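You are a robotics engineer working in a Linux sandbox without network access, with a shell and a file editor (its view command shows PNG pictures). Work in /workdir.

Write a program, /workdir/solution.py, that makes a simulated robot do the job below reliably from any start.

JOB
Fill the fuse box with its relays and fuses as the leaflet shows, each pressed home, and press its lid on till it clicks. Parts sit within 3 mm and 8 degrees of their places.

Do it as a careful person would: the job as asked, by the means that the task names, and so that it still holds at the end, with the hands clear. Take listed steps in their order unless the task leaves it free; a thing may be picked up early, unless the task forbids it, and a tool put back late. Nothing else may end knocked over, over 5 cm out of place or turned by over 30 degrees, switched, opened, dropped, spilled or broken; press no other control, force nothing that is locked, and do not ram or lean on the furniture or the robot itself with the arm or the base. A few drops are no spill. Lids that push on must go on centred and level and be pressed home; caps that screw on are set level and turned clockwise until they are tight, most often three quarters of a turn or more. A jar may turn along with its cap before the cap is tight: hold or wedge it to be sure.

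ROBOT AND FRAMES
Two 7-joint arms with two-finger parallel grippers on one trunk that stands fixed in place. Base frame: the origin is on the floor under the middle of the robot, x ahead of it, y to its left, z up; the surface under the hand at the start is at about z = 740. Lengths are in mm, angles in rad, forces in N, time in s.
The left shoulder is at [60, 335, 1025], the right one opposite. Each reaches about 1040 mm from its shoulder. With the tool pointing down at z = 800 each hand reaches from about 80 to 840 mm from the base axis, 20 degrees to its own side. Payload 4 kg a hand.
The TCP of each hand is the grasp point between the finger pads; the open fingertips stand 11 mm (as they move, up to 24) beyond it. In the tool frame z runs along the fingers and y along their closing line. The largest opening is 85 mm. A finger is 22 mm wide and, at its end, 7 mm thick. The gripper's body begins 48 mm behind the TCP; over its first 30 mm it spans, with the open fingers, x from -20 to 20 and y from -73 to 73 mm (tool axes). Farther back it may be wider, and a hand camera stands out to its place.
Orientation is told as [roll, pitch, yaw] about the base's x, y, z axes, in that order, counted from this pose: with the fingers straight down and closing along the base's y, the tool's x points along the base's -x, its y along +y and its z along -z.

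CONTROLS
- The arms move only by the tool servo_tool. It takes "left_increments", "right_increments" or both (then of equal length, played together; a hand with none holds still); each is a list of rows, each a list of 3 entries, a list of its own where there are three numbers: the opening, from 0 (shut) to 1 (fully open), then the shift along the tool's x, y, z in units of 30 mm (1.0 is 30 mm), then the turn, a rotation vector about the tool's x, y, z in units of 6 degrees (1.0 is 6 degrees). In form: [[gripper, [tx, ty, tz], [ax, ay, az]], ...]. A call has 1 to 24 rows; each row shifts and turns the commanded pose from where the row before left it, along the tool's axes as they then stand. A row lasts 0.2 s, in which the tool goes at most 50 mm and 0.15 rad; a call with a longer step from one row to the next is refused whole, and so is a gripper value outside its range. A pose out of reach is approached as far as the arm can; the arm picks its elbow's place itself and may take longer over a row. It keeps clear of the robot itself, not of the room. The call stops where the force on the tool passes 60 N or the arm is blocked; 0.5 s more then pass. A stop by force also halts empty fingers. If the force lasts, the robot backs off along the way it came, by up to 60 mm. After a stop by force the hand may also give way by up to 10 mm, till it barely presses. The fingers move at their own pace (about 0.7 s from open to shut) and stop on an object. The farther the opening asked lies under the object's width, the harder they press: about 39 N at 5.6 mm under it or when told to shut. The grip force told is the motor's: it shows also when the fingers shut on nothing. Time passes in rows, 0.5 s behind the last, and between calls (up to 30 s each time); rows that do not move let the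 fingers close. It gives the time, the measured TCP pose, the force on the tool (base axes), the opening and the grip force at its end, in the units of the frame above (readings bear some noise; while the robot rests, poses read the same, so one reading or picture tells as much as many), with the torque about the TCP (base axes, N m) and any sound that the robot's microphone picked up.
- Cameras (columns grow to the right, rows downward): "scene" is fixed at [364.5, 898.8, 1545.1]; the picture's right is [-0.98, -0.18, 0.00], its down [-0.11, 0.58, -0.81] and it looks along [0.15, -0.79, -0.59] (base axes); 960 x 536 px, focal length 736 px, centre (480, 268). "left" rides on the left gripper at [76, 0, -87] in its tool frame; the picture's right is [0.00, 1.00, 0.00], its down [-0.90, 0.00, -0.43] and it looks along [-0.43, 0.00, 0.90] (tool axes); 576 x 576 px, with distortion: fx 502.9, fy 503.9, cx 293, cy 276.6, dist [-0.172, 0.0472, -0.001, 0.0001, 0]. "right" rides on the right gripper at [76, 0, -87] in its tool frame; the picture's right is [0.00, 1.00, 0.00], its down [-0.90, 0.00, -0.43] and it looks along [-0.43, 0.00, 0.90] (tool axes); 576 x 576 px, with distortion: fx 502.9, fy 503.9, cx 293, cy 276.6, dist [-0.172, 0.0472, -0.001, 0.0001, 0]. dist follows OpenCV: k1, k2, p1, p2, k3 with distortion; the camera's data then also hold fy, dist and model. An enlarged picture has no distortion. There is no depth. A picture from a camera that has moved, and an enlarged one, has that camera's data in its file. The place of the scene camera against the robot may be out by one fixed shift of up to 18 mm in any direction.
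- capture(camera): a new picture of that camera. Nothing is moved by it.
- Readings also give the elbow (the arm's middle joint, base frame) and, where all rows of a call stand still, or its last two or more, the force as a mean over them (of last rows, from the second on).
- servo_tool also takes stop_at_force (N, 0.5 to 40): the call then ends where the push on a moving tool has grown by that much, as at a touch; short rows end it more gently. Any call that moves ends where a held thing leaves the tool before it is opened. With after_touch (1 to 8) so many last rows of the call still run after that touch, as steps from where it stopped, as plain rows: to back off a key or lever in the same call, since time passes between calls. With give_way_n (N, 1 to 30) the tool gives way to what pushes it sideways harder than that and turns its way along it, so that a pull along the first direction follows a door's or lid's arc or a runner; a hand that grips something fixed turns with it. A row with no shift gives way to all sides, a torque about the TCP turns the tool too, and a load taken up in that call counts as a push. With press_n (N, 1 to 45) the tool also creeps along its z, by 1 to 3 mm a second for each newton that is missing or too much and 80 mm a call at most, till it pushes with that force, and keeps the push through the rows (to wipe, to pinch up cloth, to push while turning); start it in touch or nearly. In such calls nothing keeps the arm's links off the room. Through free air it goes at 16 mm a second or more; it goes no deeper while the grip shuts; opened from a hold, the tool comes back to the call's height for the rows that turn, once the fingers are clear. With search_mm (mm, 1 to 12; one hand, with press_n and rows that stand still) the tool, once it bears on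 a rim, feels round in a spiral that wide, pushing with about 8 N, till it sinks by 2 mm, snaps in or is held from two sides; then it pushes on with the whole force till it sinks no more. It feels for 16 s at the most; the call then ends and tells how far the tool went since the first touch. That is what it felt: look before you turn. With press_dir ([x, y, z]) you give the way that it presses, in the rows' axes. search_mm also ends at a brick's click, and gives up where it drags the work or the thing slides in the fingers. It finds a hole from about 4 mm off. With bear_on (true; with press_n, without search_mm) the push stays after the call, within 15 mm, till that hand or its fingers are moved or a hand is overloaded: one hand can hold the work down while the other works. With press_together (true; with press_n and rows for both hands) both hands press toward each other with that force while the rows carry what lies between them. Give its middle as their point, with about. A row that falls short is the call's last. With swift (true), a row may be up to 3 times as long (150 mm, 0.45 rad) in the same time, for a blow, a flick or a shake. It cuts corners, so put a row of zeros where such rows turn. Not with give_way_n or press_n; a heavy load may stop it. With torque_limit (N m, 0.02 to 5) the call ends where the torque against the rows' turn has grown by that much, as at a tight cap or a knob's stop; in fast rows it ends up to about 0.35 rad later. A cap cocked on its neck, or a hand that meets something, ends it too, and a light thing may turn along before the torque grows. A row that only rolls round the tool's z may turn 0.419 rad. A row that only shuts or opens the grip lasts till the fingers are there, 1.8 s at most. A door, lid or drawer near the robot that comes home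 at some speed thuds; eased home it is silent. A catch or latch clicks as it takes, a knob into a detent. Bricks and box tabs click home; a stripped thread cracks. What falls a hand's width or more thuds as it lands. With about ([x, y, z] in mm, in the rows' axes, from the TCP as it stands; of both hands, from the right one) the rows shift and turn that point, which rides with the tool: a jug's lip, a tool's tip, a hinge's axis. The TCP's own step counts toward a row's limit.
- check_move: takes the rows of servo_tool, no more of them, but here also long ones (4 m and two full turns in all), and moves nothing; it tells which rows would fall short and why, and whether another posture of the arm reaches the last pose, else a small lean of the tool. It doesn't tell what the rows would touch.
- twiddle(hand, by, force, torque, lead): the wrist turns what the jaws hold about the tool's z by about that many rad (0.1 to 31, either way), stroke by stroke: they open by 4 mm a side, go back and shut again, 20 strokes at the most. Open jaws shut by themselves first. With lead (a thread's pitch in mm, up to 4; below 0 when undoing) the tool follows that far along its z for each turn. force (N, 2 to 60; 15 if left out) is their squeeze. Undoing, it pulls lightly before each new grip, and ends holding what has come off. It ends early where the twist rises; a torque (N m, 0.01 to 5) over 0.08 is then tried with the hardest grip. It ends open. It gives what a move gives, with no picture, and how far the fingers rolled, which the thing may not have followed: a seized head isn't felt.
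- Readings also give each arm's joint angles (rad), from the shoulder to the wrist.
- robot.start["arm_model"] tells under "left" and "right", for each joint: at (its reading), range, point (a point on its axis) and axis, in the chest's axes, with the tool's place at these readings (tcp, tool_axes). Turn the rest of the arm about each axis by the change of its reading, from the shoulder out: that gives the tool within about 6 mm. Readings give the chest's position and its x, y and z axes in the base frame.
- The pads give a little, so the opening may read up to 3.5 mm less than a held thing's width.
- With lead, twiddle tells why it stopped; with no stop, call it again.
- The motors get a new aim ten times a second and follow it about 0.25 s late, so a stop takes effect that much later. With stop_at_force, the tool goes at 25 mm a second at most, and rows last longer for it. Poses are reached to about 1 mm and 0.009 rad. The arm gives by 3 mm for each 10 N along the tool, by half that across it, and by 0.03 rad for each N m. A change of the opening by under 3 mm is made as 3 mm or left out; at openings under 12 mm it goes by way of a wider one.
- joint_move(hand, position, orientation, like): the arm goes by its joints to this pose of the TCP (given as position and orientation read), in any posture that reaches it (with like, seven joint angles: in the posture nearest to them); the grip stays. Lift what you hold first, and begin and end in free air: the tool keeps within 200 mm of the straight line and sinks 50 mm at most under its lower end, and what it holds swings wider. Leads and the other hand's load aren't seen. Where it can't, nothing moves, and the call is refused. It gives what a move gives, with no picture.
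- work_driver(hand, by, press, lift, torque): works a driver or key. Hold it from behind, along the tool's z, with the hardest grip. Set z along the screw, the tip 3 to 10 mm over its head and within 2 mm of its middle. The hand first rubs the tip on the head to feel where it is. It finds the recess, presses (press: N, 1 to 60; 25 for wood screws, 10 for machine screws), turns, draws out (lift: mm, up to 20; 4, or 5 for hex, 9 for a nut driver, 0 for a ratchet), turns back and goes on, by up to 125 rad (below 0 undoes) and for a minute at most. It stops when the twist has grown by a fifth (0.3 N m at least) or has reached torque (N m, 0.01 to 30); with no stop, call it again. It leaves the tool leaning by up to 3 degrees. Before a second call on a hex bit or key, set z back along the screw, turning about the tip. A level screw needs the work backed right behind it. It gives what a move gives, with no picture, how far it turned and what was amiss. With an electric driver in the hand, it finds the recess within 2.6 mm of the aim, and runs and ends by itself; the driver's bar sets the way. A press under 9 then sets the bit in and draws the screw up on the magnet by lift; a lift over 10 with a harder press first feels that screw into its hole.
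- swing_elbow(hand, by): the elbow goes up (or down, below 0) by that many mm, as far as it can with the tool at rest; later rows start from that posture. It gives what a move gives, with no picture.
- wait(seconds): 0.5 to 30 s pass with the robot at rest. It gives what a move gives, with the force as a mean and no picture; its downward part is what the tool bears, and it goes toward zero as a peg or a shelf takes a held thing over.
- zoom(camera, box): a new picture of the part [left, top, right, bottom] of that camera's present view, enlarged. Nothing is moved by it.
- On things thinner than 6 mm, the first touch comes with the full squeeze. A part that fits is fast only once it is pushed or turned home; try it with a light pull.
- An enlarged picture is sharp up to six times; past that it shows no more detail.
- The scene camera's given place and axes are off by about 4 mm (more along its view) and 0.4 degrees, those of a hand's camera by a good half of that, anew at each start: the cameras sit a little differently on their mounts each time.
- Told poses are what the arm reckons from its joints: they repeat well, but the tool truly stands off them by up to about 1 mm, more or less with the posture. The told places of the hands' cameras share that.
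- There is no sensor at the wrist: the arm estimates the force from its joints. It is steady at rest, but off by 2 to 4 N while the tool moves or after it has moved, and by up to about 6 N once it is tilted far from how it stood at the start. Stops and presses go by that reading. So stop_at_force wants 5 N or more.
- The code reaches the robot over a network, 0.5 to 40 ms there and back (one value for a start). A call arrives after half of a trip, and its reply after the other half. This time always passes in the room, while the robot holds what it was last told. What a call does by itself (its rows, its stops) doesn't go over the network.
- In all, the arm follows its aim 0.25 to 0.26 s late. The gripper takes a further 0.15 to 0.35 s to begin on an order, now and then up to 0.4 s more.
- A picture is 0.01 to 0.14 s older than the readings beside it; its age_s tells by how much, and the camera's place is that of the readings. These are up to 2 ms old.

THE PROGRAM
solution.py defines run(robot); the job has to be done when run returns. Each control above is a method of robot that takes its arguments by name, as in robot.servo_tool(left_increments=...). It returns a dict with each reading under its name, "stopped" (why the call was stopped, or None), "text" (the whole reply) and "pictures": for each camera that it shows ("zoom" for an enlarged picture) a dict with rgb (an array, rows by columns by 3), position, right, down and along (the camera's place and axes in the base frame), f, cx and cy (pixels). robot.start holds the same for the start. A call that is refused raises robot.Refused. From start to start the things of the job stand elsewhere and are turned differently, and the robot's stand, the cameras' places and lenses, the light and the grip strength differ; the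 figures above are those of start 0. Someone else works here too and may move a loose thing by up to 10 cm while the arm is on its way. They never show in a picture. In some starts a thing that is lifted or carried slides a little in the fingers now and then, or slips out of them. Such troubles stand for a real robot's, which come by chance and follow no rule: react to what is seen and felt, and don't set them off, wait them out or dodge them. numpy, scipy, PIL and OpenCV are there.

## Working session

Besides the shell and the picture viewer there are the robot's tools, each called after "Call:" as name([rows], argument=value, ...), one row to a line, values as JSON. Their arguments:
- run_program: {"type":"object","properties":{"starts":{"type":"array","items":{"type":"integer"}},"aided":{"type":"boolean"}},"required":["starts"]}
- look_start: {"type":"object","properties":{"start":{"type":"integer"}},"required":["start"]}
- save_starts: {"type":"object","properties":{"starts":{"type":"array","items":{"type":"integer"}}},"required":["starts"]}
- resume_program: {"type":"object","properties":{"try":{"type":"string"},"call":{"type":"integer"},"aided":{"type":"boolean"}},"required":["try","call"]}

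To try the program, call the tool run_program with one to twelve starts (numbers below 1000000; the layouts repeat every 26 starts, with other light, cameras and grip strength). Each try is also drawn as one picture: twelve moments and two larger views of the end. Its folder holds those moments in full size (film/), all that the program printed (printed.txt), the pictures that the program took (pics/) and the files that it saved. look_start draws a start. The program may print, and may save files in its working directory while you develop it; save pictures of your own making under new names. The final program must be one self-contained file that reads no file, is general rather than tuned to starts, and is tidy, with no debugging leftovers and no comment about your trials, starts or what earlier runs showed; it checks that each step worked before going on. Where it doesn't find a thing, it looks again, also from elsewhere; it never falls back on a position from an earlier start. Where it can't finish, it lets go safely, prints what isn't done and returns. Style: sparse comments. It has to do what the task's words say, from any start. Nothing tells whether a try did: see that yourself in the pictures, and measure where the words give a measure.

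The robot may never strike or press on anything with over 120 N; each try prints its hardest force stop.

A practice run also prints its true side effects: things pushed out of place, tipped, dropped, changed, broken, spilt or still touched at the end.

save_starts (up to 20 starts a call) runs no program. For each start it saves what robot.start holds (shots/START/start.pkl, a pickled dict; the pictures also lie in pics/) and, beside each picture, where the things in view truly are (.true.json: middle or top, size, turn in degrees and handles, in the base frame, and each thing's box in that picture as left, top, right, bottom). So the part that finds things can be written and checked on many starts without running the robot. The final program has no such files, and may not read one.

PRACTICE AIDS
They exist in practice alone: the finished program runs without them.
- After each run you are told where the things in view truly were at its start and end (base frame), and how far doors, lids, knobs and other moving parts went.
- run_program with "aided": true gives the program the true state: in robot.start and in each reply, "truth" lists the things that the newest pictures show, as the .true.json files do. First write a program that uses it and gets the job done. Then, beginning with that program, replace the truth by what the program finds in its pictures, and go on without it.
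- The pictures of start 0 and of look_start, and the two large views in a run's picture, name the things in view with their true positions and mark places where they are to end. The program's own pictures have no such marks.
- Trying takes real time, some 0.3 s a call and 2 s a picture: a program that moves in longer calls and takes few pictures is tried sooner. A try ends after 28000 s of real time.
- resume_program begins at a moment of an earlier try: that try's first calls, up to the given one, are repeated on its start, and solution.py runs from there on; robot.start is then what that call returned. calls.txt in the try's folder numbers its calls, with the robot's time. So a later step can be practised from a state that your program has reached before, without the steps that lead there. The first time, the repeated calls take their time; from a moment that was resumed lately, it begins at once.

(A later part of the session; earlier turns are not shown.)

```bash
cd /workdir; cat src/g_plan.py
```

```text
# ---------------------------------------------------------------- holds and plans

HOVER = 45.0
NEVER = 1e3
DEPTHS = np.array([1.3, 2.1, 2.8, 3.6, 4.4, 5.5, 7, 8.2, 10, 12.5, 16, 20])


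@dataclass(eq=False)
class Hold:
    """The tool's pose in a part's frame, the width between the pads and how big a patch they bite on."""
    tool: Pose
    width: float
    bite: np.ndarray

    def __getitem__(self, which):
        return Hold(self.tool[which], self.width, self.bite[which])

    def opening(self, spare):
        return max(self.width + 2 * spare, 12.5)

    def hand(self, spare):
        """The room that the hand takes up while it closes from so far off."""
        pairs = zip(fingers(self.width), fingers(self.opening(spare)))
        return [block(*np.c_[c.min(0), c.max(0)]) for c in (np.vstack([a.corners(), b.corners()]) for a, b in pairs)] + HAND_BODY


def gripped(kind, tool):
    """The block of a part that lies between the pads."""
    return min([LID_HANDLE] + LID_WALLS if kind is LID else kind.blocks[:1], key=lambda shape: shape.distance(tool(20 * Z)))


def hold_of(shape, tools):
    """Holds from tool poses that all close along the same axis of a block."""
    axis = np.abs(tools.R[0, :, 1]).argmax()
    flat = np.delete(np.arange(3), axis)
    face = np.zeros((25 * 25, 3))
    face[:, flat] = np.mgrid[-1:1:25j, -1:1:25j].reshape(2, -1).T * shape.half[flat]
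    width, within_face = 2 * shape.half[axis], (shape.half - np.abs(face))[:, flat].min(1)

    def bite(tools):
        x, _, z = np.moveaxis((shape.pose(face) - tools.p[:, None]) @ tools.R, -1, 0)
        x, z = np.abs(x) - 6.5, z - tip_reach(width) + 4.5
        within_pad = 4.5 - np.hypot(x.clip(0), z.clip(0)) - np.maximum(x, z).clip(None, 0)
        return 2 * np.minimum(within_pad, within_face).max(1).clip(0.1)
    return Hold(tools, width, in_batches(bite, tools))


def settled(kind, tool):
    """The hold once the pads lie flat on the part."""
    shape, axis = gripped(kind, tool), np.eye(3)[np.abs(tool.R[:2, 1]).argmax()]
    tool = tool.turned(swing(tool.R[:, 1], axis * np.sign(axis @ tool.R[:, 1])), shape.pose.p)
    return hold_of(shape, (tool + axis * (axis @ (shape.pose.p - tool.p)))[None])[0]


def holds_at(shape, axis, grips):
    """Holds from pairs of approach and place of the fingertips, each with the camera on either side."""
    way, tip = np.array(grips * 2).transpose(1, 0, 2)
    R = frame(way, np.cross(np.eye(3)[axis], way) * np.repeat([[1], [-1]], len(grips), 0))
    return hold_of(shape, Pose(shape.pose(tip) - way * tip_reach(2 * shape.half[axis]), R))


@cache
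def lid_holds():
    """Holds on the lid's handle and, for a lid that lies upside down, on the rim of each wall."""
    grips = [(way, Z * height) for way in spin(X, np.arange(-45, 46, 7.5)) @ -Z for height in (-5.5, -4.5, -3, -1.5, 0)]
    holds = holds_at(LID_HANDLE, 0, grips)
    result = [holds[gap(LID.blocks[:1], holds.hand(5), holds.tool) > 0.5]]
    for wall in LID_WALLS:
        axis = wall.half.argmin()
        holds = holds_at(wall, axis, [(way, -7.5 * Z) for way in spin(np.eye(3)[axis], np.arange(-52.5, 53, 7.5)) @ Z])
        result.append(holds[gap(LID.blocks[:1], HAND_BODY, holds.tool) > 3])
    return result


@cache
def picking_holds(kind):
    if kind is LID:
        return lid_holds()
    half, result = kind.half, []
    for axis in (0, 1):
        grips = []
        for way in spin(np.eye(3)[axis], np.arange(0, 360, 15)) @ -Z:
            side = np.cross(np.eye(3)[axis], way)
            deep, wide = np.abs(way) @ half, np.abs(side) @ half
            depths = DEPTHS[DEPTHS < 2 * deep + 1]
            shifts = [0] + [s * (11 + wide - cover) for s in (-1, 1) for cover in (4, 5.5, 7, 9, 11, 14, 18) if cover < 11 + wide]
            grips += [(way, way * (depth - deep) + side * shift) for depth in depths for shift in shifts]
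        holds = holds_at(kind.blocks[0], axis, grips)
        result.append(holds[holds.bite > 1])
    return result


@cache
def taking_holds(kind):
    """The few holds that a hand takes a part over with: by the head, or clear of the head from the side."""
    if kind is LID:
        return lid_holds()[:1]
    half, result = kind.half, []
    deep = min(0.8 * half[2], 10)
    for axis in (0, 1):
        side = np.eye(3)[1 - axis]
        grips = [(way, Z * (half[2] - depth)) for way in spin(np.eye(3)[axis], [0, -14, 14, -26, 26]) @ -Z
                 for depth in (deep, 0.78 * deep, 0.58 * deep)]
        grips += [(way, way * reach + Z * (half[2] - deep - 13)) for way in (side, -side)
                  for reach in (-min(2, 0.4 * half @ side), half @ side)]
        result.append(holds_at(kind.blocks[0], axis, grips))
    return result


def rough_holds(arm, part):
    """Grips on corners or pins, good enough to lift a part out of a tight spot."""
    sideways, found = unit(np.cross(part.pose.p - arm.shoulder, Z)), {}
    for lean, yaw in itertools.product((0, 12, 24, 36), range(0, 360, 10)):
        R = part.pose.R.T @ spin(sideways, lean) @ spin(Z, yaw) @ DOWN
        if effort(arm, part.pose @ Pose([0, 0, 0], R).back(35)) >= NEVER:
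            continue
        x, y, z = (part.kind.skin @ R).T
        shift, tip = (g.reshape(-1, 1) for g in np.meshgrid(np.arange(-12, 13, 2), z.min() + DEPTHS[DEPTHS < np.ptp(z) + 1]))
        inside = np.minimum(11 - np.abs(x - shift), tip - z)
        sides = np.array([-y, y])[:, None]
        ends, touching = (np.where(inside > margin, sides, -99).max(-1) for margin in (-2, 1))
        contact = (inside > 1) & (sides > touching[..., None] - 0.7)
        starts, stops = (np.array([np.where(contact, sense * u, -99).max(-1) for u in (x, z)]) for sense in (-1, 1))
        skew = np.linalg.norm(np.clip(-starts - stops[:, ::-1], 0, None).max(1), axis=0) / touching.sum(0).clip(1)
        bite = np.minimum(1.25 * np.where(contact, inside, 0).max(-1).min(0), 6)
        bite /= np.sqrt(1 + (skew / 0.25) ** 2 + ((ends - touching).sum(0) / 3) ** 2)
        for k in np.flatnonzero((bite > 1) & (touching.min(0) > 0)):
            width = 2 * np.ceil(ends[:, k].sum() / 2)
            place = [shift[k, 0], (ends[1, k] - ends[0, k]) / 2, tip[k, 0] - tip_reach(width)]
            found.setdefault(width, []).append((R @ place, R, bite[k]))
    return [Hold(Pose(p, R), width, np.array(bite)) for width, (p, R, bite) in ((w, zip(*rows)) for w, rows in found.items())]


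def crowding(room):
    return np.where(room < 0.7, NEVER, 0.35 * np.clip(3 - room, 0, None))


def nearness(tools, pose, distance, degrees):
    return np.exp(-(degrees_between(tools.R, pose.R) / degrees) ** 2 - np.sum((tools.p - pose.p) ** 2, -1) / distance ** 2)


def effort(arm, tools):
    strain = arm.strain(tools.p, tools.R)
    return np.where(strain > 0.9, NEVER, 2 * strain ** 2) + 2 * sum(nearness(tools, pose, 60, 25) for pose in arm.missed)


def passing_cost(giving, taking):
    """Per pair of holds: the cost of both hands meeting on the part."""
    first, second = np.mgrid[:len(giving.bite), :len(taking.bite)].reshape(2, -1)
    relative = giving.tool[first].inverse() @ taking.tool[second]
    apart = np.degrees(np.arccos(relative.R[:, 2, 2].clip(-1, 1)))
    room = np.full(len(apart), -1.0)
    some = np.flatnonzero((apart > 55) & (apart < 140))
    room[some] = gap(giving.hand(3.5), taking.hand(3.5), relative[some])
    return (1 + crowding(room) + ((apart - 90) / 70) ** 2 + 6 / taking.bite[second] ** 2).reshape(len(giving.bite), -1)


@cache
def passing_table(kind):
    return np.block([[passing_cost(a, b) for b in taking_holds(kind)] for a in taking_holds(kind)])


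@dataclass
class Pick:
    cost: float
    arm: Arm = None
    hold: Hold = None
    spare: float = 0.0
    rough: bool = False

    def __lt__(self, other):
        return self.cost < other.cost


class Planner:
    """Weighs the ways of getting a part from where it lies to its seat; a hand-over costs about 1."""
    GRADES = ((5.5, 4, 0), (3.5, 2, 0.5), (2, 0.7, 2))
    DETOUR = 6.0

    def __init__(self, scene, arms, part):
        self.scene, self.arms, self.part = scene, arms, part
        self.takers = taking_holds(part.kind)
        self.onward = {arm: np.concatenate([self.seating_cost(arm, holds) for holds in self.takers]) for arm in arms}
        for _ in range(3):
            for arm, other in (arms, arms[::-1]):
                self.onward[arm] = np.minimum(self.onward[arm], (passing_table(part.kind) + self.onward[other]).min(1))

    def other(self, arm):
        return self.arms[arm is self.arms[0]]

    def seating_cost(self, arm, holds):
        return np.min([self.cost_at(seat, arm, holds) for seat in self.scene.seats(self.part)], 0)

    def best_seat(self, arm, hold):
        return np.argmin([self.cost_at(seat, arm, hold[None])[0] for seat in self.scene.seats(self.part)])

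    def cost_at(self, seat, arm, holds):
        kind, tools = self.part.kind, seat @ holds.tool
        tilt = angle(tools.R[..., 2], -Z)
        off_centre = np.abs((holds.tool.inverse() @ Pose(Z * kind.half[2])).p[:, 0])
        cost = (np.maximum(effort(arm, tools), effort(arm, tools + Z * HOVER)) + (tilt / 30) ** 2 + (off_centre / 7) ** 2
                + 12 / holds.bite ** 2 + 1.5 * (kind in (LARGE, SMALL) and holds.width > 10) + NEVER * (tilt > 32))
        some = cost < NEVER
        if some.any():
            cost[some] += crowding(self.scene.room(tools[some], holds.hand(3), 0, self.part))
        return cost

    def passing_options(self, arm, holds):
        return np.hstack([passing_cost(holds, takers) for takers in self.takers]) + self.onward[self.other(arm)]

    def next_hold(self, arm, hold, extra=lambda tool: 0):
        """The cost of handing the part over, and the other hand's hold for it."""
        costs = self.passing_options(arm, hold[None])[0]
        takers = [holds[k] for holds in self.takers for k in range(len(holds.bite))]
        k = np.argmin(costs + [extra(take.tool) for take in takers])
        return costs[k], takers[k]

    def picking_cost(self, arm, holds, extra, limit):
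        """The holds that cost less than the limit to pick the part up with, cheapest first, and their spare openings."""
        tools = self.part.pose @ holds.tool
        tilt = angle(tools.R[..., 2], -Z)
        cost = (np.maximum(effort(arm, tools), effort(arm, tools + 30 * way_out(tools))) + 0.8 * (tilt / 45) ** 2
                + 9 / (holds.bite - 0.8 * (holds.width < 7)) ** 2 + NEVER * (tilt > 50) + extra(arm, tools))
        some = cost < limit
        holds, tools, grades = holds[some], tools[some], []
        for spare, margin, price in self.GRADES:
            room = np.min([self.scene.room(tools + rise * way_out(tools), holds.hand(spare), margin, self.part) for rise in (0, 12)], 0)
            grades.append(np.where(room < -0.8, NEVER, price + 0.3 * np.clip(1.2 - room, 0, None) ** 2))
        cost = cost[some] + np.min(grades, 0)
        order = np.argsort(cost)[:np.sum(cost < limit)]
        return holds[order], cost[order], np.array(self.GRADES)[np.argmin(grades, 0)[order], 0]

    def pick(self, extra=lambda arm, tools: 0, detour=DETOUR):
        best = Pick(NEVER)
        for arm, holds in itertools.product(self.arms, picking_holds(self.part.kind)):
            holds, cost, spare = self.picking_cost(arm, holds, extra, best.cost)
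            for first in range(0, len(cost), 100):
                if cost[first] < best.cost:
                    rows = np.s_[first:first + 100]
                    total = cost[rows] + np.minimum(self.seating_cost(arm, holds[rows]),
                                                    self.passing_options(arm, holds[rows]).min(1, initial=detour))
                    k = first + total.argmin()
                    best = min(best, Pick(total.min(), arm, holds[k], spare[k]))
        for arm in self.arms if best.cost > detour + 2 and self.part.kind is not LID else ():
            for holds in rough_holds(arm, self.part):
                holds, cost, spare = self.picking_cost(arm, holds, extra, best.cost - detour - 1)
                if len(cost):
                    best = Pick(cost[0] + detour + 1, arm, holds[0], spare[0], True)
        return best


def way_out(tools):
    """Upward, as nearly as the pads allow."""
    closing = tools.R[..., 1]
    return unit(Z - closing * closing[..., 2:])
```

```bash
cd /workdir; cat src/e_parts.py
```

```text
# ---------------------------------------------------------------- the parts

@dataclass(eq=False)
class Kind:
    """A part's frame lies in the middle of its body and is turned like the kit's once it is seated."""
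    name: str
    half: np.ndarray
    pin_length: float = 0.0
    pins: tuple = ()
    sunk: float = 0.0
    mark: tuple = ()
    trim: str = "metal"

    @cached_property
    def blocks(self):
        ends = np.array([np.array([x, y, 0]) + side * way * width / 2 for x, y, way, width in self.pins for side in (-1, 1)])
        body = Block(Pose([0, 0, 0]), self.half)
        if not self.pins:
            return [body, LID_HANDLE]
        low, high = ends.min(0) - 0.4, ends.max(0) + 0.4
        return [body, block((low[0], high[0]), (low[1], high[1]), (-self.half[2] - self.pin_length, -self.half[2]))]

    @cached_property
    def skin(self):
        """Points all over the body and the pins."""
        grid = np.stack(np.meshgrid(*[np.linspace(-1, 1, int(20 * h / self.radius) + 3) for h in self.half]), -1).reshape(-1, 3)
        pins = [np.array([x, y, -self.half[2] - t * self.pin_length]) + way * s * width
                for x, y, way, width in self.pins for t in (0.3, 0.6, 1) for s in (-0.45, 0, 0.45)]
        return np.vstack([grid[np.abs(grid).max(1) == 1] * self.half] + pins)

    @cached_property
    def hull(self):
        """27 points of the body, then the corners of the pins or the handle."""
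        return np.vstack([np.array(list(itertools.product((-1, 0, 1), repeat=3))) * self.half, self.blocks[-1].corners()])

    @cached_property
    def likenesses(self):
        """The turns that leave the body looking much the same."""
        turns = Rotation.create_group("O").as_matrix().round()
        return turns[np.abs(np.abs(turns) @ self.half - self.half).max(1) < 1.6]

    @property
    def radius(self):
        return np.linalg.norm(self.half)


CUBE = Kind("cube relay", np.array([14, 14, 12.5]), 11, ((8, 0, Y, 6.3), (0, 8.4, X, 6.3), (0, -8.4, X, 6.3), (-8, 0, X, 6.3)),
            mark=(-11.2, 0, 2.7, 23))
SLIM = Kind("slim relay", np.array([11.5, 7.5, 12.5]), 11,
            ((7.15, 4.15, X, 4.8), (7.15, -4.15, X, 4.8), (1.2, 0, Y, 6.3), (-6.5, 0, X, 6.3)), mark=(-8.7, 0, 2.7, 10.4))
LARGE = Kind("large fuse", np.array([4.5, 14.5, 10.8]), 12.7, ((0, 8.1, Y, 8), (0, -8.1, Y, 8)), sunk=4.6)
SMALL = Kind("small fuse", np.array([9.55, 2.55, 6.15]), 6.5, ((4.7, 0, X, 5.2), (-4.7, 0, X, 5.2)), sunk=2.9)
LID = Kind("lid", np.array([68.5, 98.5, 20.5]), sunk=10, mark=(-37.5, 0, 20, 70.5), trim="yellow")
LID_HANDLE = block((-9, 9), (-28, 28), (20.5, 34.5))
LID_WALLS = [Block(Pose(side * way * (LID.half - 1.5)), np.where(way, 1.5, LID.half)) for way in (X, Y) for side in (-1, 1)]

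# The leaflet's steps: kind, colour and place on the fuse box.
STEPS = [[(CUBE, colour, 43.2, y) for colour, y in zip(("black", "dark green", "black", "grey"), (66, 22, -22, -66))],
         [(SLIM, "blue", 0.2, 76), (SLIM, "brown", 0.2, -76)],
         [(LARGE, "orange", 0.2, 40), (LARGE, "red", 0.2, 0), (LARGE, "green", 0.2, -40)],
         [(SMALL, colour, -38.8, y) for colour, y in
          zip(("red", "blue", "yellow", "white", "red", "purple", "blue"), range(75, -76, -25))]]


@dataclass(eq=False)
class Part:
    kind: Kind
    colour: str
    place: tuple = (0, 0)
    pose: Pose = None
    match: float = 0.0
    lead: float = 0.0
    lost: bool = False
    seated: bool = False

    def blocks(self, pose=None):
        return [b.at(pose or self.pose) for b in self.kind.blocks]

    def __str__(self):
        return f"{self.colour} {self.kind.name}"


# ---------------------------------------------------------------- colours

# Colour (the table's green is 1), the usual spread of its shading, the share in deep shade and the share in glare.
PAINTS = {"black": ((0.34, 0.34, 0.35), 0.25, 0.4, 0.05), "grey": ((0.95, 0.97, 1.0), 0.13, 0.5, 0.05),
          "dark green": ((0.31, 0.71, 0.47), 0.15, 0.5, 0.2), "green": ((0.31, 1.04, 0.5), 0.15, 0.4, 0.3),
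          "blue": ((0.35, 0.67, 1.22), 0.15, 0.4, 0.3), "brown": ((0.77, 0.52, 0.37), 0.15, 0.4, 0.2),
          "orange": ((1.45, 0.8, 0.22), 0.15, 0.4, 0.3), "red": ((1.3, 0.33, 0.3), 0.15, 0.4, 0.3),
          "yellow": ((1.44, 1.23, 0.24), 0.15, 0.4, 0.3), "purple": ((0.9, 0.5, 1.15), 0.15, 0.4, 0.3),
          "white": ((1.46, 1.44, 1.39), 0.13, 0.3, 0.2), "metal": ((1.42, 1.39, 1.35), 0.3, 0.5, 0.1),
          "table": ((0.83, 1.0, 0.895), 0.13, 0.2, 0.0), "board": ((0.36, 0.58, 0.86), 0.18, 0.3, 0.03),
          "holder": ((1.33, 1.33, 1.33), 0.14, 0.1, 0.0), "plain": ((1.1, 1.1, 1.11), 0.3, 0.6, 0.0),
          "shade": ((0.55, 0.57, 0.6), 0.3, 0.4, 0.0)}
PAINT_NAMES = list(PAINTS) + ["any"]
GRID = (140, 140, 36)


def colour_cells(rgb):
    r, g, b = np.moveaxis(rgb, -1, 0)
    index = [(r - g + 1.2) / 0.02, ((r + g) / 2 - b + 1.2) / 0.02, (r + g + b) / 0.18]
    return np.ravel_multi_index([i.astype(np.int32) for i in index], GRID, mode="clip").astype(np.int32)


@cache
def palette():
    """For each paint, how likely each colour cell is."""
    rng, count, table = np.random.default_rng(0), 200_000, np.zeros((len(PAINT_NAMES), np.prod(GRID)), np.float32)
    for row, (colour, spread, shaded, glaring) in zip(table, PAINTS.values()):
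        shade = np.where(rng.random(count) < shaded, rng.uniform(0.3, 1, count), np.abs(rng.normal(1, spread, count)))
        glare = rng.exponential(0.025, count) * glaring + (rng.random(count) < glaring) * rng.exponential(0.7, count) ** 2
        lit = (np.outer(shade, colour) * rng.normal(1, 0.017 if spread < 0.3 else 0.03, (count, 3))) ** 2.2 + glare[:, None]
        seen = np.minimum(lit ** (1 / 2.2), rng.uniform(1.4, 2.1, (count, 1))) + rng.normal(0, 0.012, (count, 3))
        counts = np.bincount(colour_cells(seen), minlength=np.prod(GRID)).reshape(GRID).astype(np.float32)
        row += (0.95 * ndimage.gaussian_filter(counts, 0.7) + 0.05 * ndimage.gaussian_filter(counts, 2.5)).ravel() / count
    table[-1] = table[:-1].mean(0)
    return table


class Reading:
    """A picture set against the known scenery: what each pixel should show, and how likely its colour is there."""

    def __init__(self, view, scenery):
        self.view, self.level = view, 1.0
        names = np.full((view.size, view.size), PAINT_NAMES.index("any"), np.uint8)
        self.depth = np.full(names.shape, 5000, np.float32)
        for shape, paint in scenery:
            window, rays = view.window(shape)
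            depth = shape.hit(view.camera.p, rays)
            nearer = depth < self.depth[window]
            names[window][nearer], self.depth[window][nearer] = PAINT_NAMES.index(paint), depth[nearer]
        rgb = self.colours()
        plain = {paint: rgb[::4, ::4][((names == PAINT_NAMES.index(paint)) & (view.open > 0))[::4, ::4]]
                 for paint in ("table", "board", "holder")}
        levels = np.concatenate([pixels.sum(-1) / sum(PAINTS[paint][0]) for paint, pixels in plain.items()])
        self.level = float(np.percentile(levels, 60) if len(levels) > 1500 else 1.1 * np.mean(rgb))
        self.table, self.cells = plain["table"] / self.level, colour_cells(rgb / self.level)
        slack = int(np.clip(1.1 * view.f / np.median(self.depth), 1, 12))
        self.usual = np.max([palette()[np.roll(names, shift, (0, 1)), self.cells]
                             for shift in ((0, 0), (slack, slack), (slack, -slack), (-slack, slack), (-slack, -slack))], 0)

    def colours(self, window=np.s_[:, :]):
        rgb = cv2.GaussianBlur(self.view.rgb[window].astype(np.float32), (0, 0), 0.7)
        return rgb / self.level / (1 + (self.view.arm.cast - 1) * np.clip((255 - rgb.min(-1, keepdims=True)) / 50, 0, 1))

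    def favour(self, paint, against=None, window=np.s_[:, :]):
        """From -1 to 1: how much better the paint explains each pixel than the scenery does."""
        cells = self.cells[window]
        usual = self.usual[window] if against is None else palette()[PAINT_NAMES.index(against), cells]
        own = palette()[PAINT_NAMES.index(paint), cells] + 2e-7
        usual = np.minimum(usual, 1.5e-3) if paint in ("white", "grey") else usual
        odds = own / (usual + 0.3 * palette()[-1, cells] + 2e-7)
        return np.tanh(np.log(odds) / 2.5) * self.view.open[window]


# ---------------------------------------------------------------- finding a part's pose

@cache
def body_samples(kind):
    """Points on the three faces and nine edges that show from the side of +x, +y and +z."""
    nodes, shares = np.polynomial.legendre.leggauss(4)
    faces, edges = [], []
    for i, j, k in ((0, 1, 2), (1, 2, 0), (2, 0, 1)):
        u, v, w = np.eye(3)[[i, j, k]]
        faces += [[*kind.half * (u + a * v + b * w), i, p * q * kind.half[j] * kind.half[k]]
                  for (a, p), (b, q) in itertools.product(zip(nodes, shares), repeat=2)]
        edges += [[*(kind.half - 0.2) * (t * u + a * v + b * w), i, kind.half[i] / 3 * (0.6 if a == b else 1)]
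                  for a, b in ((1, 1), (1, -1), (-1, 1)) for t in np.linspace(-0.8, 0.8, 6)]
    return np.array(faces, np.float32), np.array(edges, np.float32)


@cache
def trim_samples(kind):
    """Points on the faces and edges of the pins and of the mark on the head."""
    faces, edges, length = [], [], kind.pin_length
    for x, y, way, width in kind.pins:
        root, axis = np.array([x, y, -kind.half[2]]), int(way[1])
        for t in (0.2, 0.5, 0.75):
            faces += [[*root + way * s * width - Z * t * length, 1 - axis, width * length / 6] for s in (-0.25, 0.25)]
            edges += [[*root + way * s * width - Z * t * length, 2, length / 4] for s in (-0.5, 0.5)]
        edges.append([*root - Z * length, axis, width / 2])
    if kind.mark:
        x, _, depth, width = kind.mark
        for y in np.linspace(-0.4, 0.4, 5) * width:
            faces.append([x, y, kind.half[2] + 0.05, 2, 0.6 * depth * width])
            edges += [[x + s * depth, y, kind.half[2] + 0.05, 1, width / 5] for s in (-0.5, 0.5)]
    return np.array(faces, np.float32), np.array(edges, np.float32)


def edge_field(rgb, blur):
    """Thin edges, each given as twice the angle that it runs at."""
    tones = cv2.GaussianBlur(np.sqrt(rgb + 0.1), (0, 0), 0.9) * 300
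    dx, dy = (cv2.Sobel(tones, cv2.CV_32F, *order) for order in ((1, 0), (0, 1)))
    strength = np.sqrt(np.sum(dx ** 2 + dy ** 2, -1))
    grain = np.median(strength) + 4
    thin = cv2.Canny(dx.astype(np.int16), dy.astype(np.int16), grain, 1.5 * grain, L2gradient=True) > 0
    field = np.dstack([np.sum(dy ** 2 - dx ** 2, -1), -2 * np.sum(dx * dy, -1)])
    field *= (thin / (strength ** 2 + (4 * grain) ** 2))[..., None]
    return cv2.GaussianBlur(field, (0, 0), blur) * 2.5 * blur


class Evidence:
    """Patches of several pictures about one place, to judge poses of a part by."""

    def __init__(self, readings, part, place, sharpness, others=()):
        self.kind = kind = part.kind
        reach = kind.radius * 1.25 + kind.pin_length + 6
        size = int(2 * reach * sharpness)
        self.fills, self.lines = (np.zeros((len(readings) * size, size, n), np.float32) for n in (4, 3))
        self.matrices, self.eyes = [], []
        for reading in readings:
            view = reading.view
            zoom = sharpness / view.scale(place)
            warp = np.c_[zoom * np.eye(2), size / 2 - zoom * view.project(place)]
            window = view.window(Block(Pose(place, view.camera.R), np.array([reach + 2, reach + 2, 0])))[0]
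            if view.open[window].size == 0 or not view.shows(place + CORNERS * kind.half.min()).any():
                continue
            local = warp + np.c_[np.zeros((2, 2)), zoom * np.array([window[1].start, window[0].start])]

            def cut(image, how=cv2.INTER_LINEAR, border=cv2.BORDER_CONSTANT):
                image = cv2.GaussianBlur(image, (0, 0), 0.4 / zoom) if zoom < 0.7 and how != cv2.INTER_NEAREST else image
                return cv2.warpAffine(image, local, (size, size), flags=how, borderMode=border)

            depth, taken = reading.depth.copy(), np.zeros(reading.depth.shape, bool)
            for shape in others:
                area, rays = view.window(shape)
                hit = shape.hit(view.camera.p, rays)
                taken[area] |= np.isfinite(hit)
                depth[area] = np.minimum(depth[area], hit)
            maps = [reading.favour(part.colour, None, window), reading.favour(kind.trim, None, window),
                    reading.favour(kind.trim, part.colour, window)]
            maps = cut(np.dstack([np.where(taken[window], np.minimum(m, 0), m) for m in maps]))
            free = cut(view.open[window].astype(np.float32), cv2.INTER_NEAREST)
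            edges = edge_field(cut(reading.colours(window), cv2.INTER_CUBIC, cv2.BORDER_REPLICATE).clip(0), 1.7) * free[..., None]
            depth = cut(depth[window], cv2.INTER_NEAREST) * free
            for atlas, layer in ((self.fills, cv2.GaussianBlur(maps, (0, 0), 1.5)), (self.lines, edges)):
                atlas[len(self.eyes) * size:][1:size - 1, 1:-1] = np.dstack([layer, depth])[1:-1, 1:-1]
            lens = np.r_[warp, [[0, 0, 1]]] @ np.array([[view.f, 0, view.centre[0]], [0, view.f, view.centre[1]], [0, 0, 1]])
            self.matrices.append(lens @ view.camera.R.T)
            self.eyes.append(view.camera.p)
        self.size, self.sharpness, self.count = size, sharpness, len(self.eyes)
        self.matrices, self.eyes = np.array(self.matrices), np.array(self.eyes)
        self.usual = 40 * np.prod(kind.half) ** (2 / 3) * self.count

    def look_up(self, atlas, axes, origin, eye, points):
        x, y, z = np.moveaxis((axes.reshape(-1, 3) @ points.T).reshape(*origin.shape, -1) + origin[..., None], 2, 0)
        rows = np.clip(y / z, 0, self.size - 1) + np.arange(self.count, dtype=np.float32)[:, None] * self.size
        values = cv2.remap(atlas, (x / z).reshape(len(x), -1), rows.reshape(len(x), -1), cv2.INTER_LINEAR).reshape(*x.shape, -1)
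        far = np.linalg.norm(eye, axis=-1, keepdims=True)
        return values, values[..., -1] > far - (eye / far) @ points.T - 1.5

    def match(self, pose):
        got, most = self.tally(pose.p[None], pose.R[None], True)
        return float(got[0] / max(most[0], 0.1 * self.usual))

    def score(self, p, R, trim, penalty, bar=0.0):
        got = in_batches(lambda poses: self.tally(poses.p, poses.R, trim, bar)[0], Pose(p, R), 200)
        return got / self.usual - penalty(p, R)

    def tally(self, p, R, trim, bar=0.0):
        """Per pose: the evidence for it and the evidence that a perfect match would give."""
        half = self.kind.half.astype(np.float32)
        eye = np.einsum("nvi,nij->nvj", self.eyes - p[:, None], R).astype(np.float32)
        axes = (self.matrices @ R[:, None]).astype(np.float32)
        origin = np.einsum("vij,nvj->nvi", self.matrices, p[:, None] - self.eyes).astype(np.float32)
        du, dv = np.moveaxis((axes[:, :, :2] - (origin[..., :2] / origin[..., 2:])[..., None] * axes[:, :, 2:]), 2, 0)
        square = du ** 2 + dv ** 2 + 1e-6
        cos, sin, stretch = (du ** 2 - dv ** 2) / square, 2 * du * dv / square, np.sqrt(square) / origin[..., 2:] / self.sharpness
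        facing = np.abs(eye) / np.linalg.norm(eye, axis=-1, keepdims=True)
        per_length = 0.4 * np.sqrt(np.prod(half) ** (2 / 3) * 4)
        got, most = 0, 0
        sets = [(body_samples(self.kind), axes * np.sign(eye)[:, :, None], np.abs(eye))]
        for k, ((faces, edges), mirrored, sight_from) in enumerate(sets + ([(trim_samples(self.kind), axes, eye)] if trim else [])):
            values, clear = self.look_up(self.fills, mirrored, origin, sight_from, faces[:, :3])
            area, fill = facing[..., faces[:, 3].astype(int)] * faces[:, 4], values[..., k]
            if k:
                before, behind = self.body_along(eye, faces[:, :3])
                area, fill = area * ~before, np.where(behind, values[..., 2], fill) - 0.25
            got += np.sum(area * np.where(clear, fill, np.maximum(fill, 0)), (1, 2))
            most += np.sum(area * np.where(clear, 1, np.maximum(fill, 0)), (1, 2))
            values, clear = self.look_up(self.lines, mirrored, origin, sight_from, edges[:, :3])
            axis = edges[:, 3].astype(int)
            length = per_length * stretch[..., axis] * edges[:, 4] * clear
            if k:
                length *= 0.5 * ~self.body_along(eye, edges[:, :3])[0]
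            got += np.sum(length * (values[..., 0] * cos[..., axis] + values[..., 1] * sin[..., axis] - 0.15), (1, 2))
            most += np.sum(length * 0.6, (1, 2))
            got -= 0 if k else bar * most
        return got, most

    def body_along(self, eye, points):
        """Whether the body lies before and whether it lies behind each point, as seen from the eye."""
        inverse = 1 / (eye[:, :, None] + 1e-6)
        a, b = (-self.kind.half - points) * inverse, (self.kind.half - points) * inverse
        enter, leave = np.minimum(a, b).max(-1), np.maximum(a, b).min(-1)
        return (enter < leave) & (enter > 0), (enter < leave) & (enter <= 0)


def evolve(score, p, R, schedule, rng, freedom=1):
    """Moves each of the best poses toward the best of its random neighbours, round after round."""
    shares = unit(np.log(8.5 / np.arange(1, 9))) ** 2
    for keep, shift, twist in schedule:
        if keep < len(p):
            best = np.argsort(-score(p, R))[:keep]
            p, R = p[best], R[best]
        steps = rng.normal(size=(len(p), 16, 6)) * np.repeat([shift, twist], 3) * freedom
        steps = np.concatenate([steps, -steps, 0 * steps[:, :1]], 1)
        marks = score((p[:, None] + steps[..., :3]).reshape(-1, 3),
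                      turn(steps[..., 3:].reshape(-1, 3)) @ np.repeat(R, 33, 0)).reshape(len(p), -1)
        step = shares @ np.take_along_axis(steps, np.argsort(-marks, 1)[:, :8, None], 1)
        p, R = p + step[:, :3], turn(step[:, 3:]) @ R
    order = np.argsort(-score(p, R))
    return p[order], R[order]
```

```bash
cd /workdir; cat src/a_geometry.py src/b_arm.py
```

```text
"""Fills the fuse box with its relays and fuses and presses its lid on."""
import itertools
from contextlib import suppress
from dataclasses import dataclass, field
from functools import cache, cached_property, partial

import cv2
import numpy as np
from scipy import ndimage
from scipy.spatial.transform import Rotation

X, Y, Z = np.eye(3)


# ---------------------------------------------------------------- geometry

def unit(v):
    v = np.asarray(v, float)
    return v / np.maximum(np.linalg.norm(v, axis=-1, keepdims=True), 1e-12)


def turn(vector):
    return Rotation.from_rotvec(vector).as_matrix()


def spin(axis, degrees):
    return turn(np.multiply.outer(np.radians(degrees), axis))


def turn_of(R):
    return Rotation.from_matrix(R).as_rotvec()


def angle(a, b):
    return np.degrees(np.arccos(np.clip(np.sum(unit(a) * unit(b), -1), -1, 1)))


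def swing(a, b):
    """The least rotation that takes direction a to direction b."""
    return turn(unit(np.cross(a, b)) * np.radians(angle(a, b))[..., None])


def levelling(R):
    """The least rotation that sets one of these axes upright."""
    up = R[:, np.abs(R[2]).argmax()]
    return swing(up * np.sign(up[2]), Z)


def frame(z, x):
    z = unit(z)
    y = unit(np.cross(z, x))
    return np.stack([np.cross(y, z), y, z], -1)


@dataclass(eq=False)
class Pose:
    """One pose, or many along the first axis."""
    p: np.ndarray
    R: np.ndarray = field(default_factory=lambda: np.eye(3))

    def __post_init__(self):
        many = np.broadcast_shapes(np.shape(self.p)[:-1], np.shape(self.R)[:-2])
        self.p, self.R = np.zeros((*many, 3)) + self.p, np.zeros((*many, 3, 3)) + self.R

    def __call__(self, points):
        return np.asarray(points, float) @ self.R.T + self.p

    def __matmul__(self, other):
        return Pose(np.einsum("...ij,...j", self.R, other.p) + self.p, self.R @ other.R)

    def __add__(self, shift):
        return Pose(self.p + shift, self.R)

    def __getitem__(self, which):
        return Pose(self.p[which], self.R[which])

    def inverse(self):
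        return Pose(-np.einsum("...ji,...j", self.R, self.p), np.swapaxes(self.R, -1, -2))

    def back(self, distance):
        return self + self.R[..., 2] * -distance

    def nudged(self, step):
        return Pose(self.p + step[:3], turn(step[3:]) @ self.R)

    def turned(self, R, centre):
        return Pose(centre, R) @ (self + -centre)


def stack(poses):
    return Pose([pose.p for pose in poses], [pose.R for pose in poses])


def degrees_between(R, other):
    return np.degrees(np.arccos(np.clip((np.sum(R * other, (-1, -2)) - 1) / 2, -1, 1)))


DOWN = np.diag([-1.0, 1.0, -1.0])
CORNERS = np.array(list(itertools.product((-1.0, 1.0), repeat=3)))


@dataclass
class Block:
    pose: Pose
    half: np.ndarray

    def corners(self):
        return self.pose(CORNERS * self.half)

    def at(self, pose):
        return Block(pose @ self.pose, self.half)

    def grown(self, margin):
        return Block(self.pose, self.half + margin)

    def distance(self, points):
        over = np.abs((points - self.pose.p) @ self.pose.R) - self.half
        return np.linalg.norm(np.maximum(over, 0), axis=-1) + np.minimum(over.max(-1), 0)

    def hit(self, origin, rays):
        """How far along each ray the block begins; infinite where the ray misses it."""
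        start, enter, leave = (origin - self.pose.p) @ self.pose.R, -np.inf, np.inf
        for k in range(3):
            slope = rays @ self.pose.R[:, k] + 1e-12
            a, b = (-self.half[k] - start[k]) / slope, (self.half[k] - start[k]) / slope
            enter, leave = np.maximum(enter, np.minimum(a, b)), np.minimum(leave, np.maximum(a, b))
        return np.where((enter < leave) & (leave > 0), enter, np.inf)


def block(x, y, z):
    limits = np.array([x, y, z], float)
    return Block(Pose(limits.mean(1)), np.abs(limits[:, 1] - limits[:, 0]) / 2)


def hidden(origin, points, blocks, slack=0.5):
    far = np.linalg.norm(points - origin, axis=-1)
    rays = (points - origin) / far[..., None]
    return np.any([b.hit(origin, rays) < far - slack for b in blocks] + [far < 0], 0)


def in_batches(function, poses, size=400):
    return np.concatenate([function(poses[k:k + size]) for k in range(0, len(poses.p), size)])


def gap(first, second, poses):
    """At least how far apart two sets of upright blocks are, with the second set at each of these poses."""
    if len(poses.p) > 400:
        return in_batches(partial(gap, first, second), poses)
    own = np.swapaxes(poses.R, 1, 2)
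    axes = np.concatenate([0 * own + np.eye(3), own, np.cross(np.eye(3)[:, None], own[:, None]).reshape(-1, 9, 3)], 1)
    axes = unit(axes + 1e-7)
    (middle, radius), (other, reach) = (
        [(along @ np.array([b.pose.p for b in blocks]).T + shift).astype(np.float32),
         (np.abs(along) @ np.array([b.half for b in blocks]).T).astype(np.float32)]
        for blocks, along, shift in ((first, axes, 0), (second, axes @ poses.R, axes @ poses.p[..., None])))
    return (np.abs(middle[..., None] - other[:, :, None]) - radius[..., None] - reach[:, :, None]).max(1).min((1, 2))


# ---------------------------------------------------------------- arms

UPPER_ARM, FOREARM, HAND = 420.8, 314.3, 309.4
CAMERA = Pose([76, 0, -87], frame([-0.43, 0, 0.903], Y))


class Trouble(Exception):
    """A step did not work."""


class Stuck(Trouble):
    """The fingers cannot get at a part."""


def tip_reach(opening):
    return np.sqrt(57.15 ** 2 - (opening / 2 - 5.5) ** 2) - 33.15


def fingers(opening):
    """Pad, backing, knuckle and link of each finger, in the tool frame."""
    tip, gap = tip_reach(opening), opening / 2
    shapes = [(11, gap, gap + 7.5, tip - 37.5, tip), (7.5, gap + 7.5, gap + 14.5, tip - 40, tip - 6),
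              (15, gap, gap + 34, tip - 60, tip - 41), (18, max(gap - 14, 0), 73, -80, tip - 50)]
    return [block((-x, x), (side * y0, side * y1), (z0, z1)) for x, y0, y1, z0, z1 in shapes for side in (-1, 1)]


PALM = block((-18, 18), (-40, 40), (-90, -50))
HAND_BODY = [block((-20, 20), (-43, 43), (-100, -48)), block((-46, 46), (-46, 46), (-310, -100)),
             block((20, 100), (-21, 21), (-118, -82)), block((-56, -20), (-22, 22), (-122, -82)),
             block((35, 83), (-48, 48), (-172, -134))]


class Linkage:
    """An arm's joints, to rehearse its moves with: left to itself it turns them as little as it can."""

    def __init__(self, model, chest, side):
        self.side, self.at, self.axes = side, np.array(model["at"]), unit(model["axis"])
        self.points, (self.low, self.high) = np.array(model["point"]) + chest, np.array(model["range"]).T
        self.tool = Pose(np.add(model["tcp"], chest), Rotation.from_matrix(np.transpose(model["tool_axes"])).as_matrix())

    def place(self, joints):
        """For rows of joint angles: the tool's poses, the Jacobians and the joints' places."""
        turns = turn(((joints - self.at).T[..., None] * self.axes[:, None]).reshape(-1, 3)).reshape(7, -1, 3, 3)
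        p, R, axes, points = 0, np.eye(3), [], []
        for axis, point, own in zip(self.axes, self.points, turns):
            p, R = p + R @ point, R @ own
            axes.append(R @ axis)
            points.append(p + 0 * axes[-1])
            p = p - R @ point
        tools, axes, points = Pose(p, R) @ self.tool, np.stack(axes, 1), np.stack(points, 1)
        return tools, np.dstack([np.cross(axes, tools.p[:, None] - points) / 1000, axes]), points

    def follow(self, joints, goal):
        tools, jacobians, _ = self.place(joints)
        miss = np.c_[(goal.p - tools.p) / 1000, turn_of(goal.R @ tools.R.transpose(0, 2, 1))]
        step = jacobians @ np.linalg.solve(jacobians.transpose(0, 2, 1) @ jacobians + 1e-4 * np.eye(6), miss[..., None])
        return np.clip(joints + step[..., 0].clip(-0.5, 0.5), self.low, self.high)

    def elbow(self, joints):
        """The elbow's places, and by how many degrees it is swung outward from its highest."""
        _, shoulder, _, elbow, _, wrist, _ = self.place(joints)[2].transpose(1, 0, 2)
        out = unit(np.cross(Z, wrist - shoulder)) * self.side
        up = np.cross(unit(wrist - shoulder), out) * self.side
        return elbow, np.degrees(np.arctan2(np.sum((elbow - shoulder) * out, 1), np.sum((elbow - shoulder) * up, 1)))

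    def unease(self, joints):
        """0 for an easy posture, 1 at a joint's stop, with the wrist straight or with the elbow far out or far in."""
        (elbow, swivel), free = self.elbow(joints), np.minimum(joints - self.low, self.high - joints).min(1)
        return np.max([(0.35 - free) / 0.31, (0.5 - joints[:, 5]) / 0.4, (self.side * elbow[:, 1] - 520) / 110,
                       (swivel - 45) / 60, np.minimum((22 - swivel) / 30, 0.6 - swivel / 150),
                       3 - np.hypot(elbow[:, 0] - 60, elbow[:, 1]) / 100], 0).clip(0, 2)

    def swings(self, joints):
        """The postures that a swing of the elbow can lead to, and how far it rises for each."""
        tool, (elbow, swivel) = self.place(joints[None])[0][0], self.elbow(joints[None])
        aims = np.array([14, 32, 50] if swivel[0] > 0 else [-10, -30])
        swung = np.tile(joints, (len(aims), 1))
        for _ in range(9):
            idle, now = np.linalg.svd(self.place(swung)[1])[0][..., -1], self.elbow(swung)[1]
            rate = (self.elbow(swung + 0.01 * idle)[1] - now) / 0.01
            swung = self.follow(swung + idle * np.clip((aims - now) / (rate + 1e-9), -0.3, 0.3)[:, None], tool)
        rises = self.elbow(swung)[0][:, 2] - elbow[0, 2]
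        return swung[np.abs(rises) > 12], rises[np.abs(rises) > 12]

    def rehearse(self, joints, poses, swinging=False):
        """The worst unease on the way through the poses, and where and how far the elbow is best swung for that."""
        plans, postures, costs, worst = [{}], np.array([joints]), np.zeros(1), np.zeros(1)
        for k, pose in enumerate(poses):
            best = costs.argmin()
            for posture, rise in zip(*self.swings(postures[best])) if swinging and k % 5 == 0 else ():
                plans.append({**plans[best], k: rise})
                postures, costs, worst = np.vstack([postures, posture]), np.r_[costs, costs[best] + 1], np.r_[worst, worst[best]]
            postures = self.follow(self.follow(postures, pose), pose)
            unease = self.unease(postures)
            costs, worst = costs + unease ** 4 * (1 + 6 * (k == len(poses) - 1)), np.maximum(worst, unease)
        if costs[0] > 1.3 and not swinging:
            return self.rehearse(joints, poses, True)
        return worst[costs.argmin()], plans[costs.argmin()]


class Arm:
    def __init__(self, rig, name):
        self.rig, self.name = rig, name
        self.side = 1 if name == "left" else -1
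        self.shoulder = np.array([60.0, 335.0 * self.side, 1025.0])
        self.linkage = Linkage(rig.state["arm_model"][name], rig.state["chest position"], self.side)
        self.aim, self.opening, self.emptied, self.missed = self.pose, 85.0, False, []
        self.mount_error, self.cast = np.zeros(6), np.ones(3, np.float32)

    def read(self, what):
        return self.rig.state[f"{self.name}_{what}"]

    @property
    def pose(self):
        return Pose(self.read("position"), Rotation.from_euler("xyz", self.read("orientation")).as_matrix() @ DOWN)

    @property
    def width(self):
        return self.read("width")

    @property
    def holds(self):
        return self.width > 1 and self.read("grip_force") > 1

    def hand(self):
        return fingers(self.width) + HAND_BODY

    def posture(self, p, R):
        """With the elbow in its usual place: the span from shoulder to wrist and the wrist's twist, bend and roll."""
        z = R[..., 2]
        line = p - HAND * z - self.shoulder
        span, along = np.linalg.norm(line, axis=-1), unit(line)
        foot = np.minimum((UPPER_ARM ** 2 - FOREARM ** 2 + span ** 2) / (2 * span), UPPER_ARM - 1)
        out = unit(np.cross(np.cross(along, [0, 0.6 * self.side, 1]), along))
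        forearm = line - along * foot[..., None] - out * np.sqrt(UPPER_ARM ** 2 - foot ** 2)[..., None]
        hinge = unit(np.cross(forearm, z))
        roll = np.arctan2(-np.sum(hinge * R[..., 0], -1), -np.sum(hinge * R[..., 1], -1))
        return span, angle(hinge, np.cross(out, along)), angle(forearm, z), roll

    def strain(self, p, R):
        """0 for an easy pose, 1 and more for one out of reach."""
        span, twist, bend, roll = self.posture(p, R)
        before_chest = (p - HAND * R[..., 2]) @ [1, 0.55 * self.side, 0]
        return np.clip(np.max([(span - 690) / 36, (340 - span) / 60, (twist - 110) / 50, (bend - 98) / 14, (34 - bend) / 18,
                               (np.abs(roll) - 2.5) / 0.45, (320 - before_chest) / 130], 0), 0, None)

    def within_reach(self, pose):
        wrist = pose.back(HAND).p - self.shoulder
        return pose + unit(wrist * [1, 1, 0]) * min(712 - np.linalg.norm(wrist), 0)

    def route(self, goals, step=45):
        """Poses from here through the goals, rolling the way round that the wrist allows."""
        poses, wrist = [self.pose], self.side * self.read("joint angles")[6]
        for goal in goals:
            start = poses[-1]
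            lean = turn_of(swing(start.R[:, 2], goal.R[:, 2]))
            roll = turn_of((turn(lean) @ start.R).T @ goal.R)[2]

            def between(count):
                t = np.arange(1, count + 1) / count
                return Pose(start.p + np.outer(t, goal.p - start.p), turn(np.outer(t, lean)) @ start.R @ turn(np.outer(t * roll, Z)))

            wrist = np.unwrap(np.r_[wrist, self.posture(between(30).p, between(30).R)[3]])[-1]
            if abs(wrist) > np.pi + 0.1:
                roll, wrist = roll - 2 * np.pi * np.sign(wrist), wrist - 2 * np.pi * np.sign(wrist)
            count = int(max(np.linalg.norm(goal.p - start.p) / step, np.hypot(np.linalg.norm(lean), roll) / 0.14)) + 1
            poses += list(between(count))
        return poses[1:]

    def play(self, poses, **options):
        """Runs the hand through poses from where it was last aimed; tells whether it got to the end."""
        steps = [a.inverse() @ b for a, b in zip([self.aim] + poses, poses)]
        rows = [[float(self.opening / 85), (s.p / 30).tolist(), (turn_of(s.R) / np.radians(6)).tolist()] for s in steps]
        self.aim = poses[-1]
        for first in range(0, len(rows), 24):
            state = self.rig.call("servo_tool", **{f"{self.name}_increments": rows[first:first + 24]}, **options)
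            self.emptied |= "left the tool" in str(state["stopped"])
            if state["stopped"] or any("out of reach" in key for key in state):
                self.aim = self.pose
                return False
        return True

    def move(self, *goals, step=45, **options):
        self.aim = self.pose
        return self.play(self.route(goals, step) + [goals[-1]] * (1 + (step > 20)), **options)

    def glide(self, poses, swings):
        """Runs the hand through poses, swinging the elbow before some of them."""
        self.aim, cuts = self.pose, sorted({0, *swings})
        for first, last in zip(cuts, cuts[1:] + [None]):
            if first in swings and self.rig.call("swing_elbow", hand=self.name, by=float(swings[first]))["stopped"]:
                return False
            if not self.play((poses + poses[-1:] * 2)[first:last]):
                return False
        return True

    def push(self, distance, force):
        """Pushes straight down till the force is reached, then takes the push off again."""
        way = unit(0.3 * self.pose.R[:, 2] - Z)  # the arm gives more along the tool than across it
        if self.move(self.pose + way * distance, step=2, stop_at_force=force):
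            self.play([self.pose])

    def feel_in(self, force):
        """Feels about under a downward push; tells whether the held thing has found a way in."""
        self.play([self.aim] * 2, press_n=force, search_mm=4, press_dir=(self.aim.R.T @ -Z).tolist())
        return "sank" in str(self.rig.state["stopped"])

    def swing_to(self, pose):
        """Goes by the joints, into the usual posture; tells whether there was a way."""
        _, _, bend, roll = self.posture(pose.p, pose.R)
        try:
            self.rig.call("joint_move", hand=self.name, position=pose.p.tolist(),
                          orientation=Rotation.from_matrix(pose.R @ DOWN).as_euler("xyz").tolist(),
                          like=[-0.5, 0.65, -1.1, 1.45, 0.5, float(np.radians(bend)), float(self.side * roll)])
        except Trouble:
            return False
        return True

    def grip(self, opening):
        self.opening = opening
        self.play([self.aim])

    def look(self, point=None, radius=None):
        """A picture from this hand's camera, enlarged about a point if one is given."""
        box = [0, 0, 576, 576]
        if point is not None:
            v = (self.pose @ CAMERA).inverse()(point)
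            xy = v[:2] / v[2]
            half = np.clip(503 * radius / v[2], 48, 288)
            centre = np.clip([293, 277] + 503 * xy * (1 - 0.16 * xy @ xy), half, 576 - half)
            box = [*(centre - half), *(centre + half)]
        reply = self.rig.robot.zoom(camera=self.name, box=[float(b) for b in box])
        return View(reply["pictures"]["zoom"], self)


class Rig:
    def __init__(self, robot):
        self.robot, self.state = robot, robot.start
        self.left, self.right = Arm(self, "left"), Arm(self, "right")
        self.heard = False

    def call(self, control, **arguments):
        try:
            self.state = getattr(self.robot, control)(**arguments)
        except self.robot.Refused as refusal:
            raise Trouble(f"{control} was refused: {refusal}") from refusal
        self.heard |= any(sound in str(self.state.get("heard")) for sound in ("snap", "click"))
        return self.state
```

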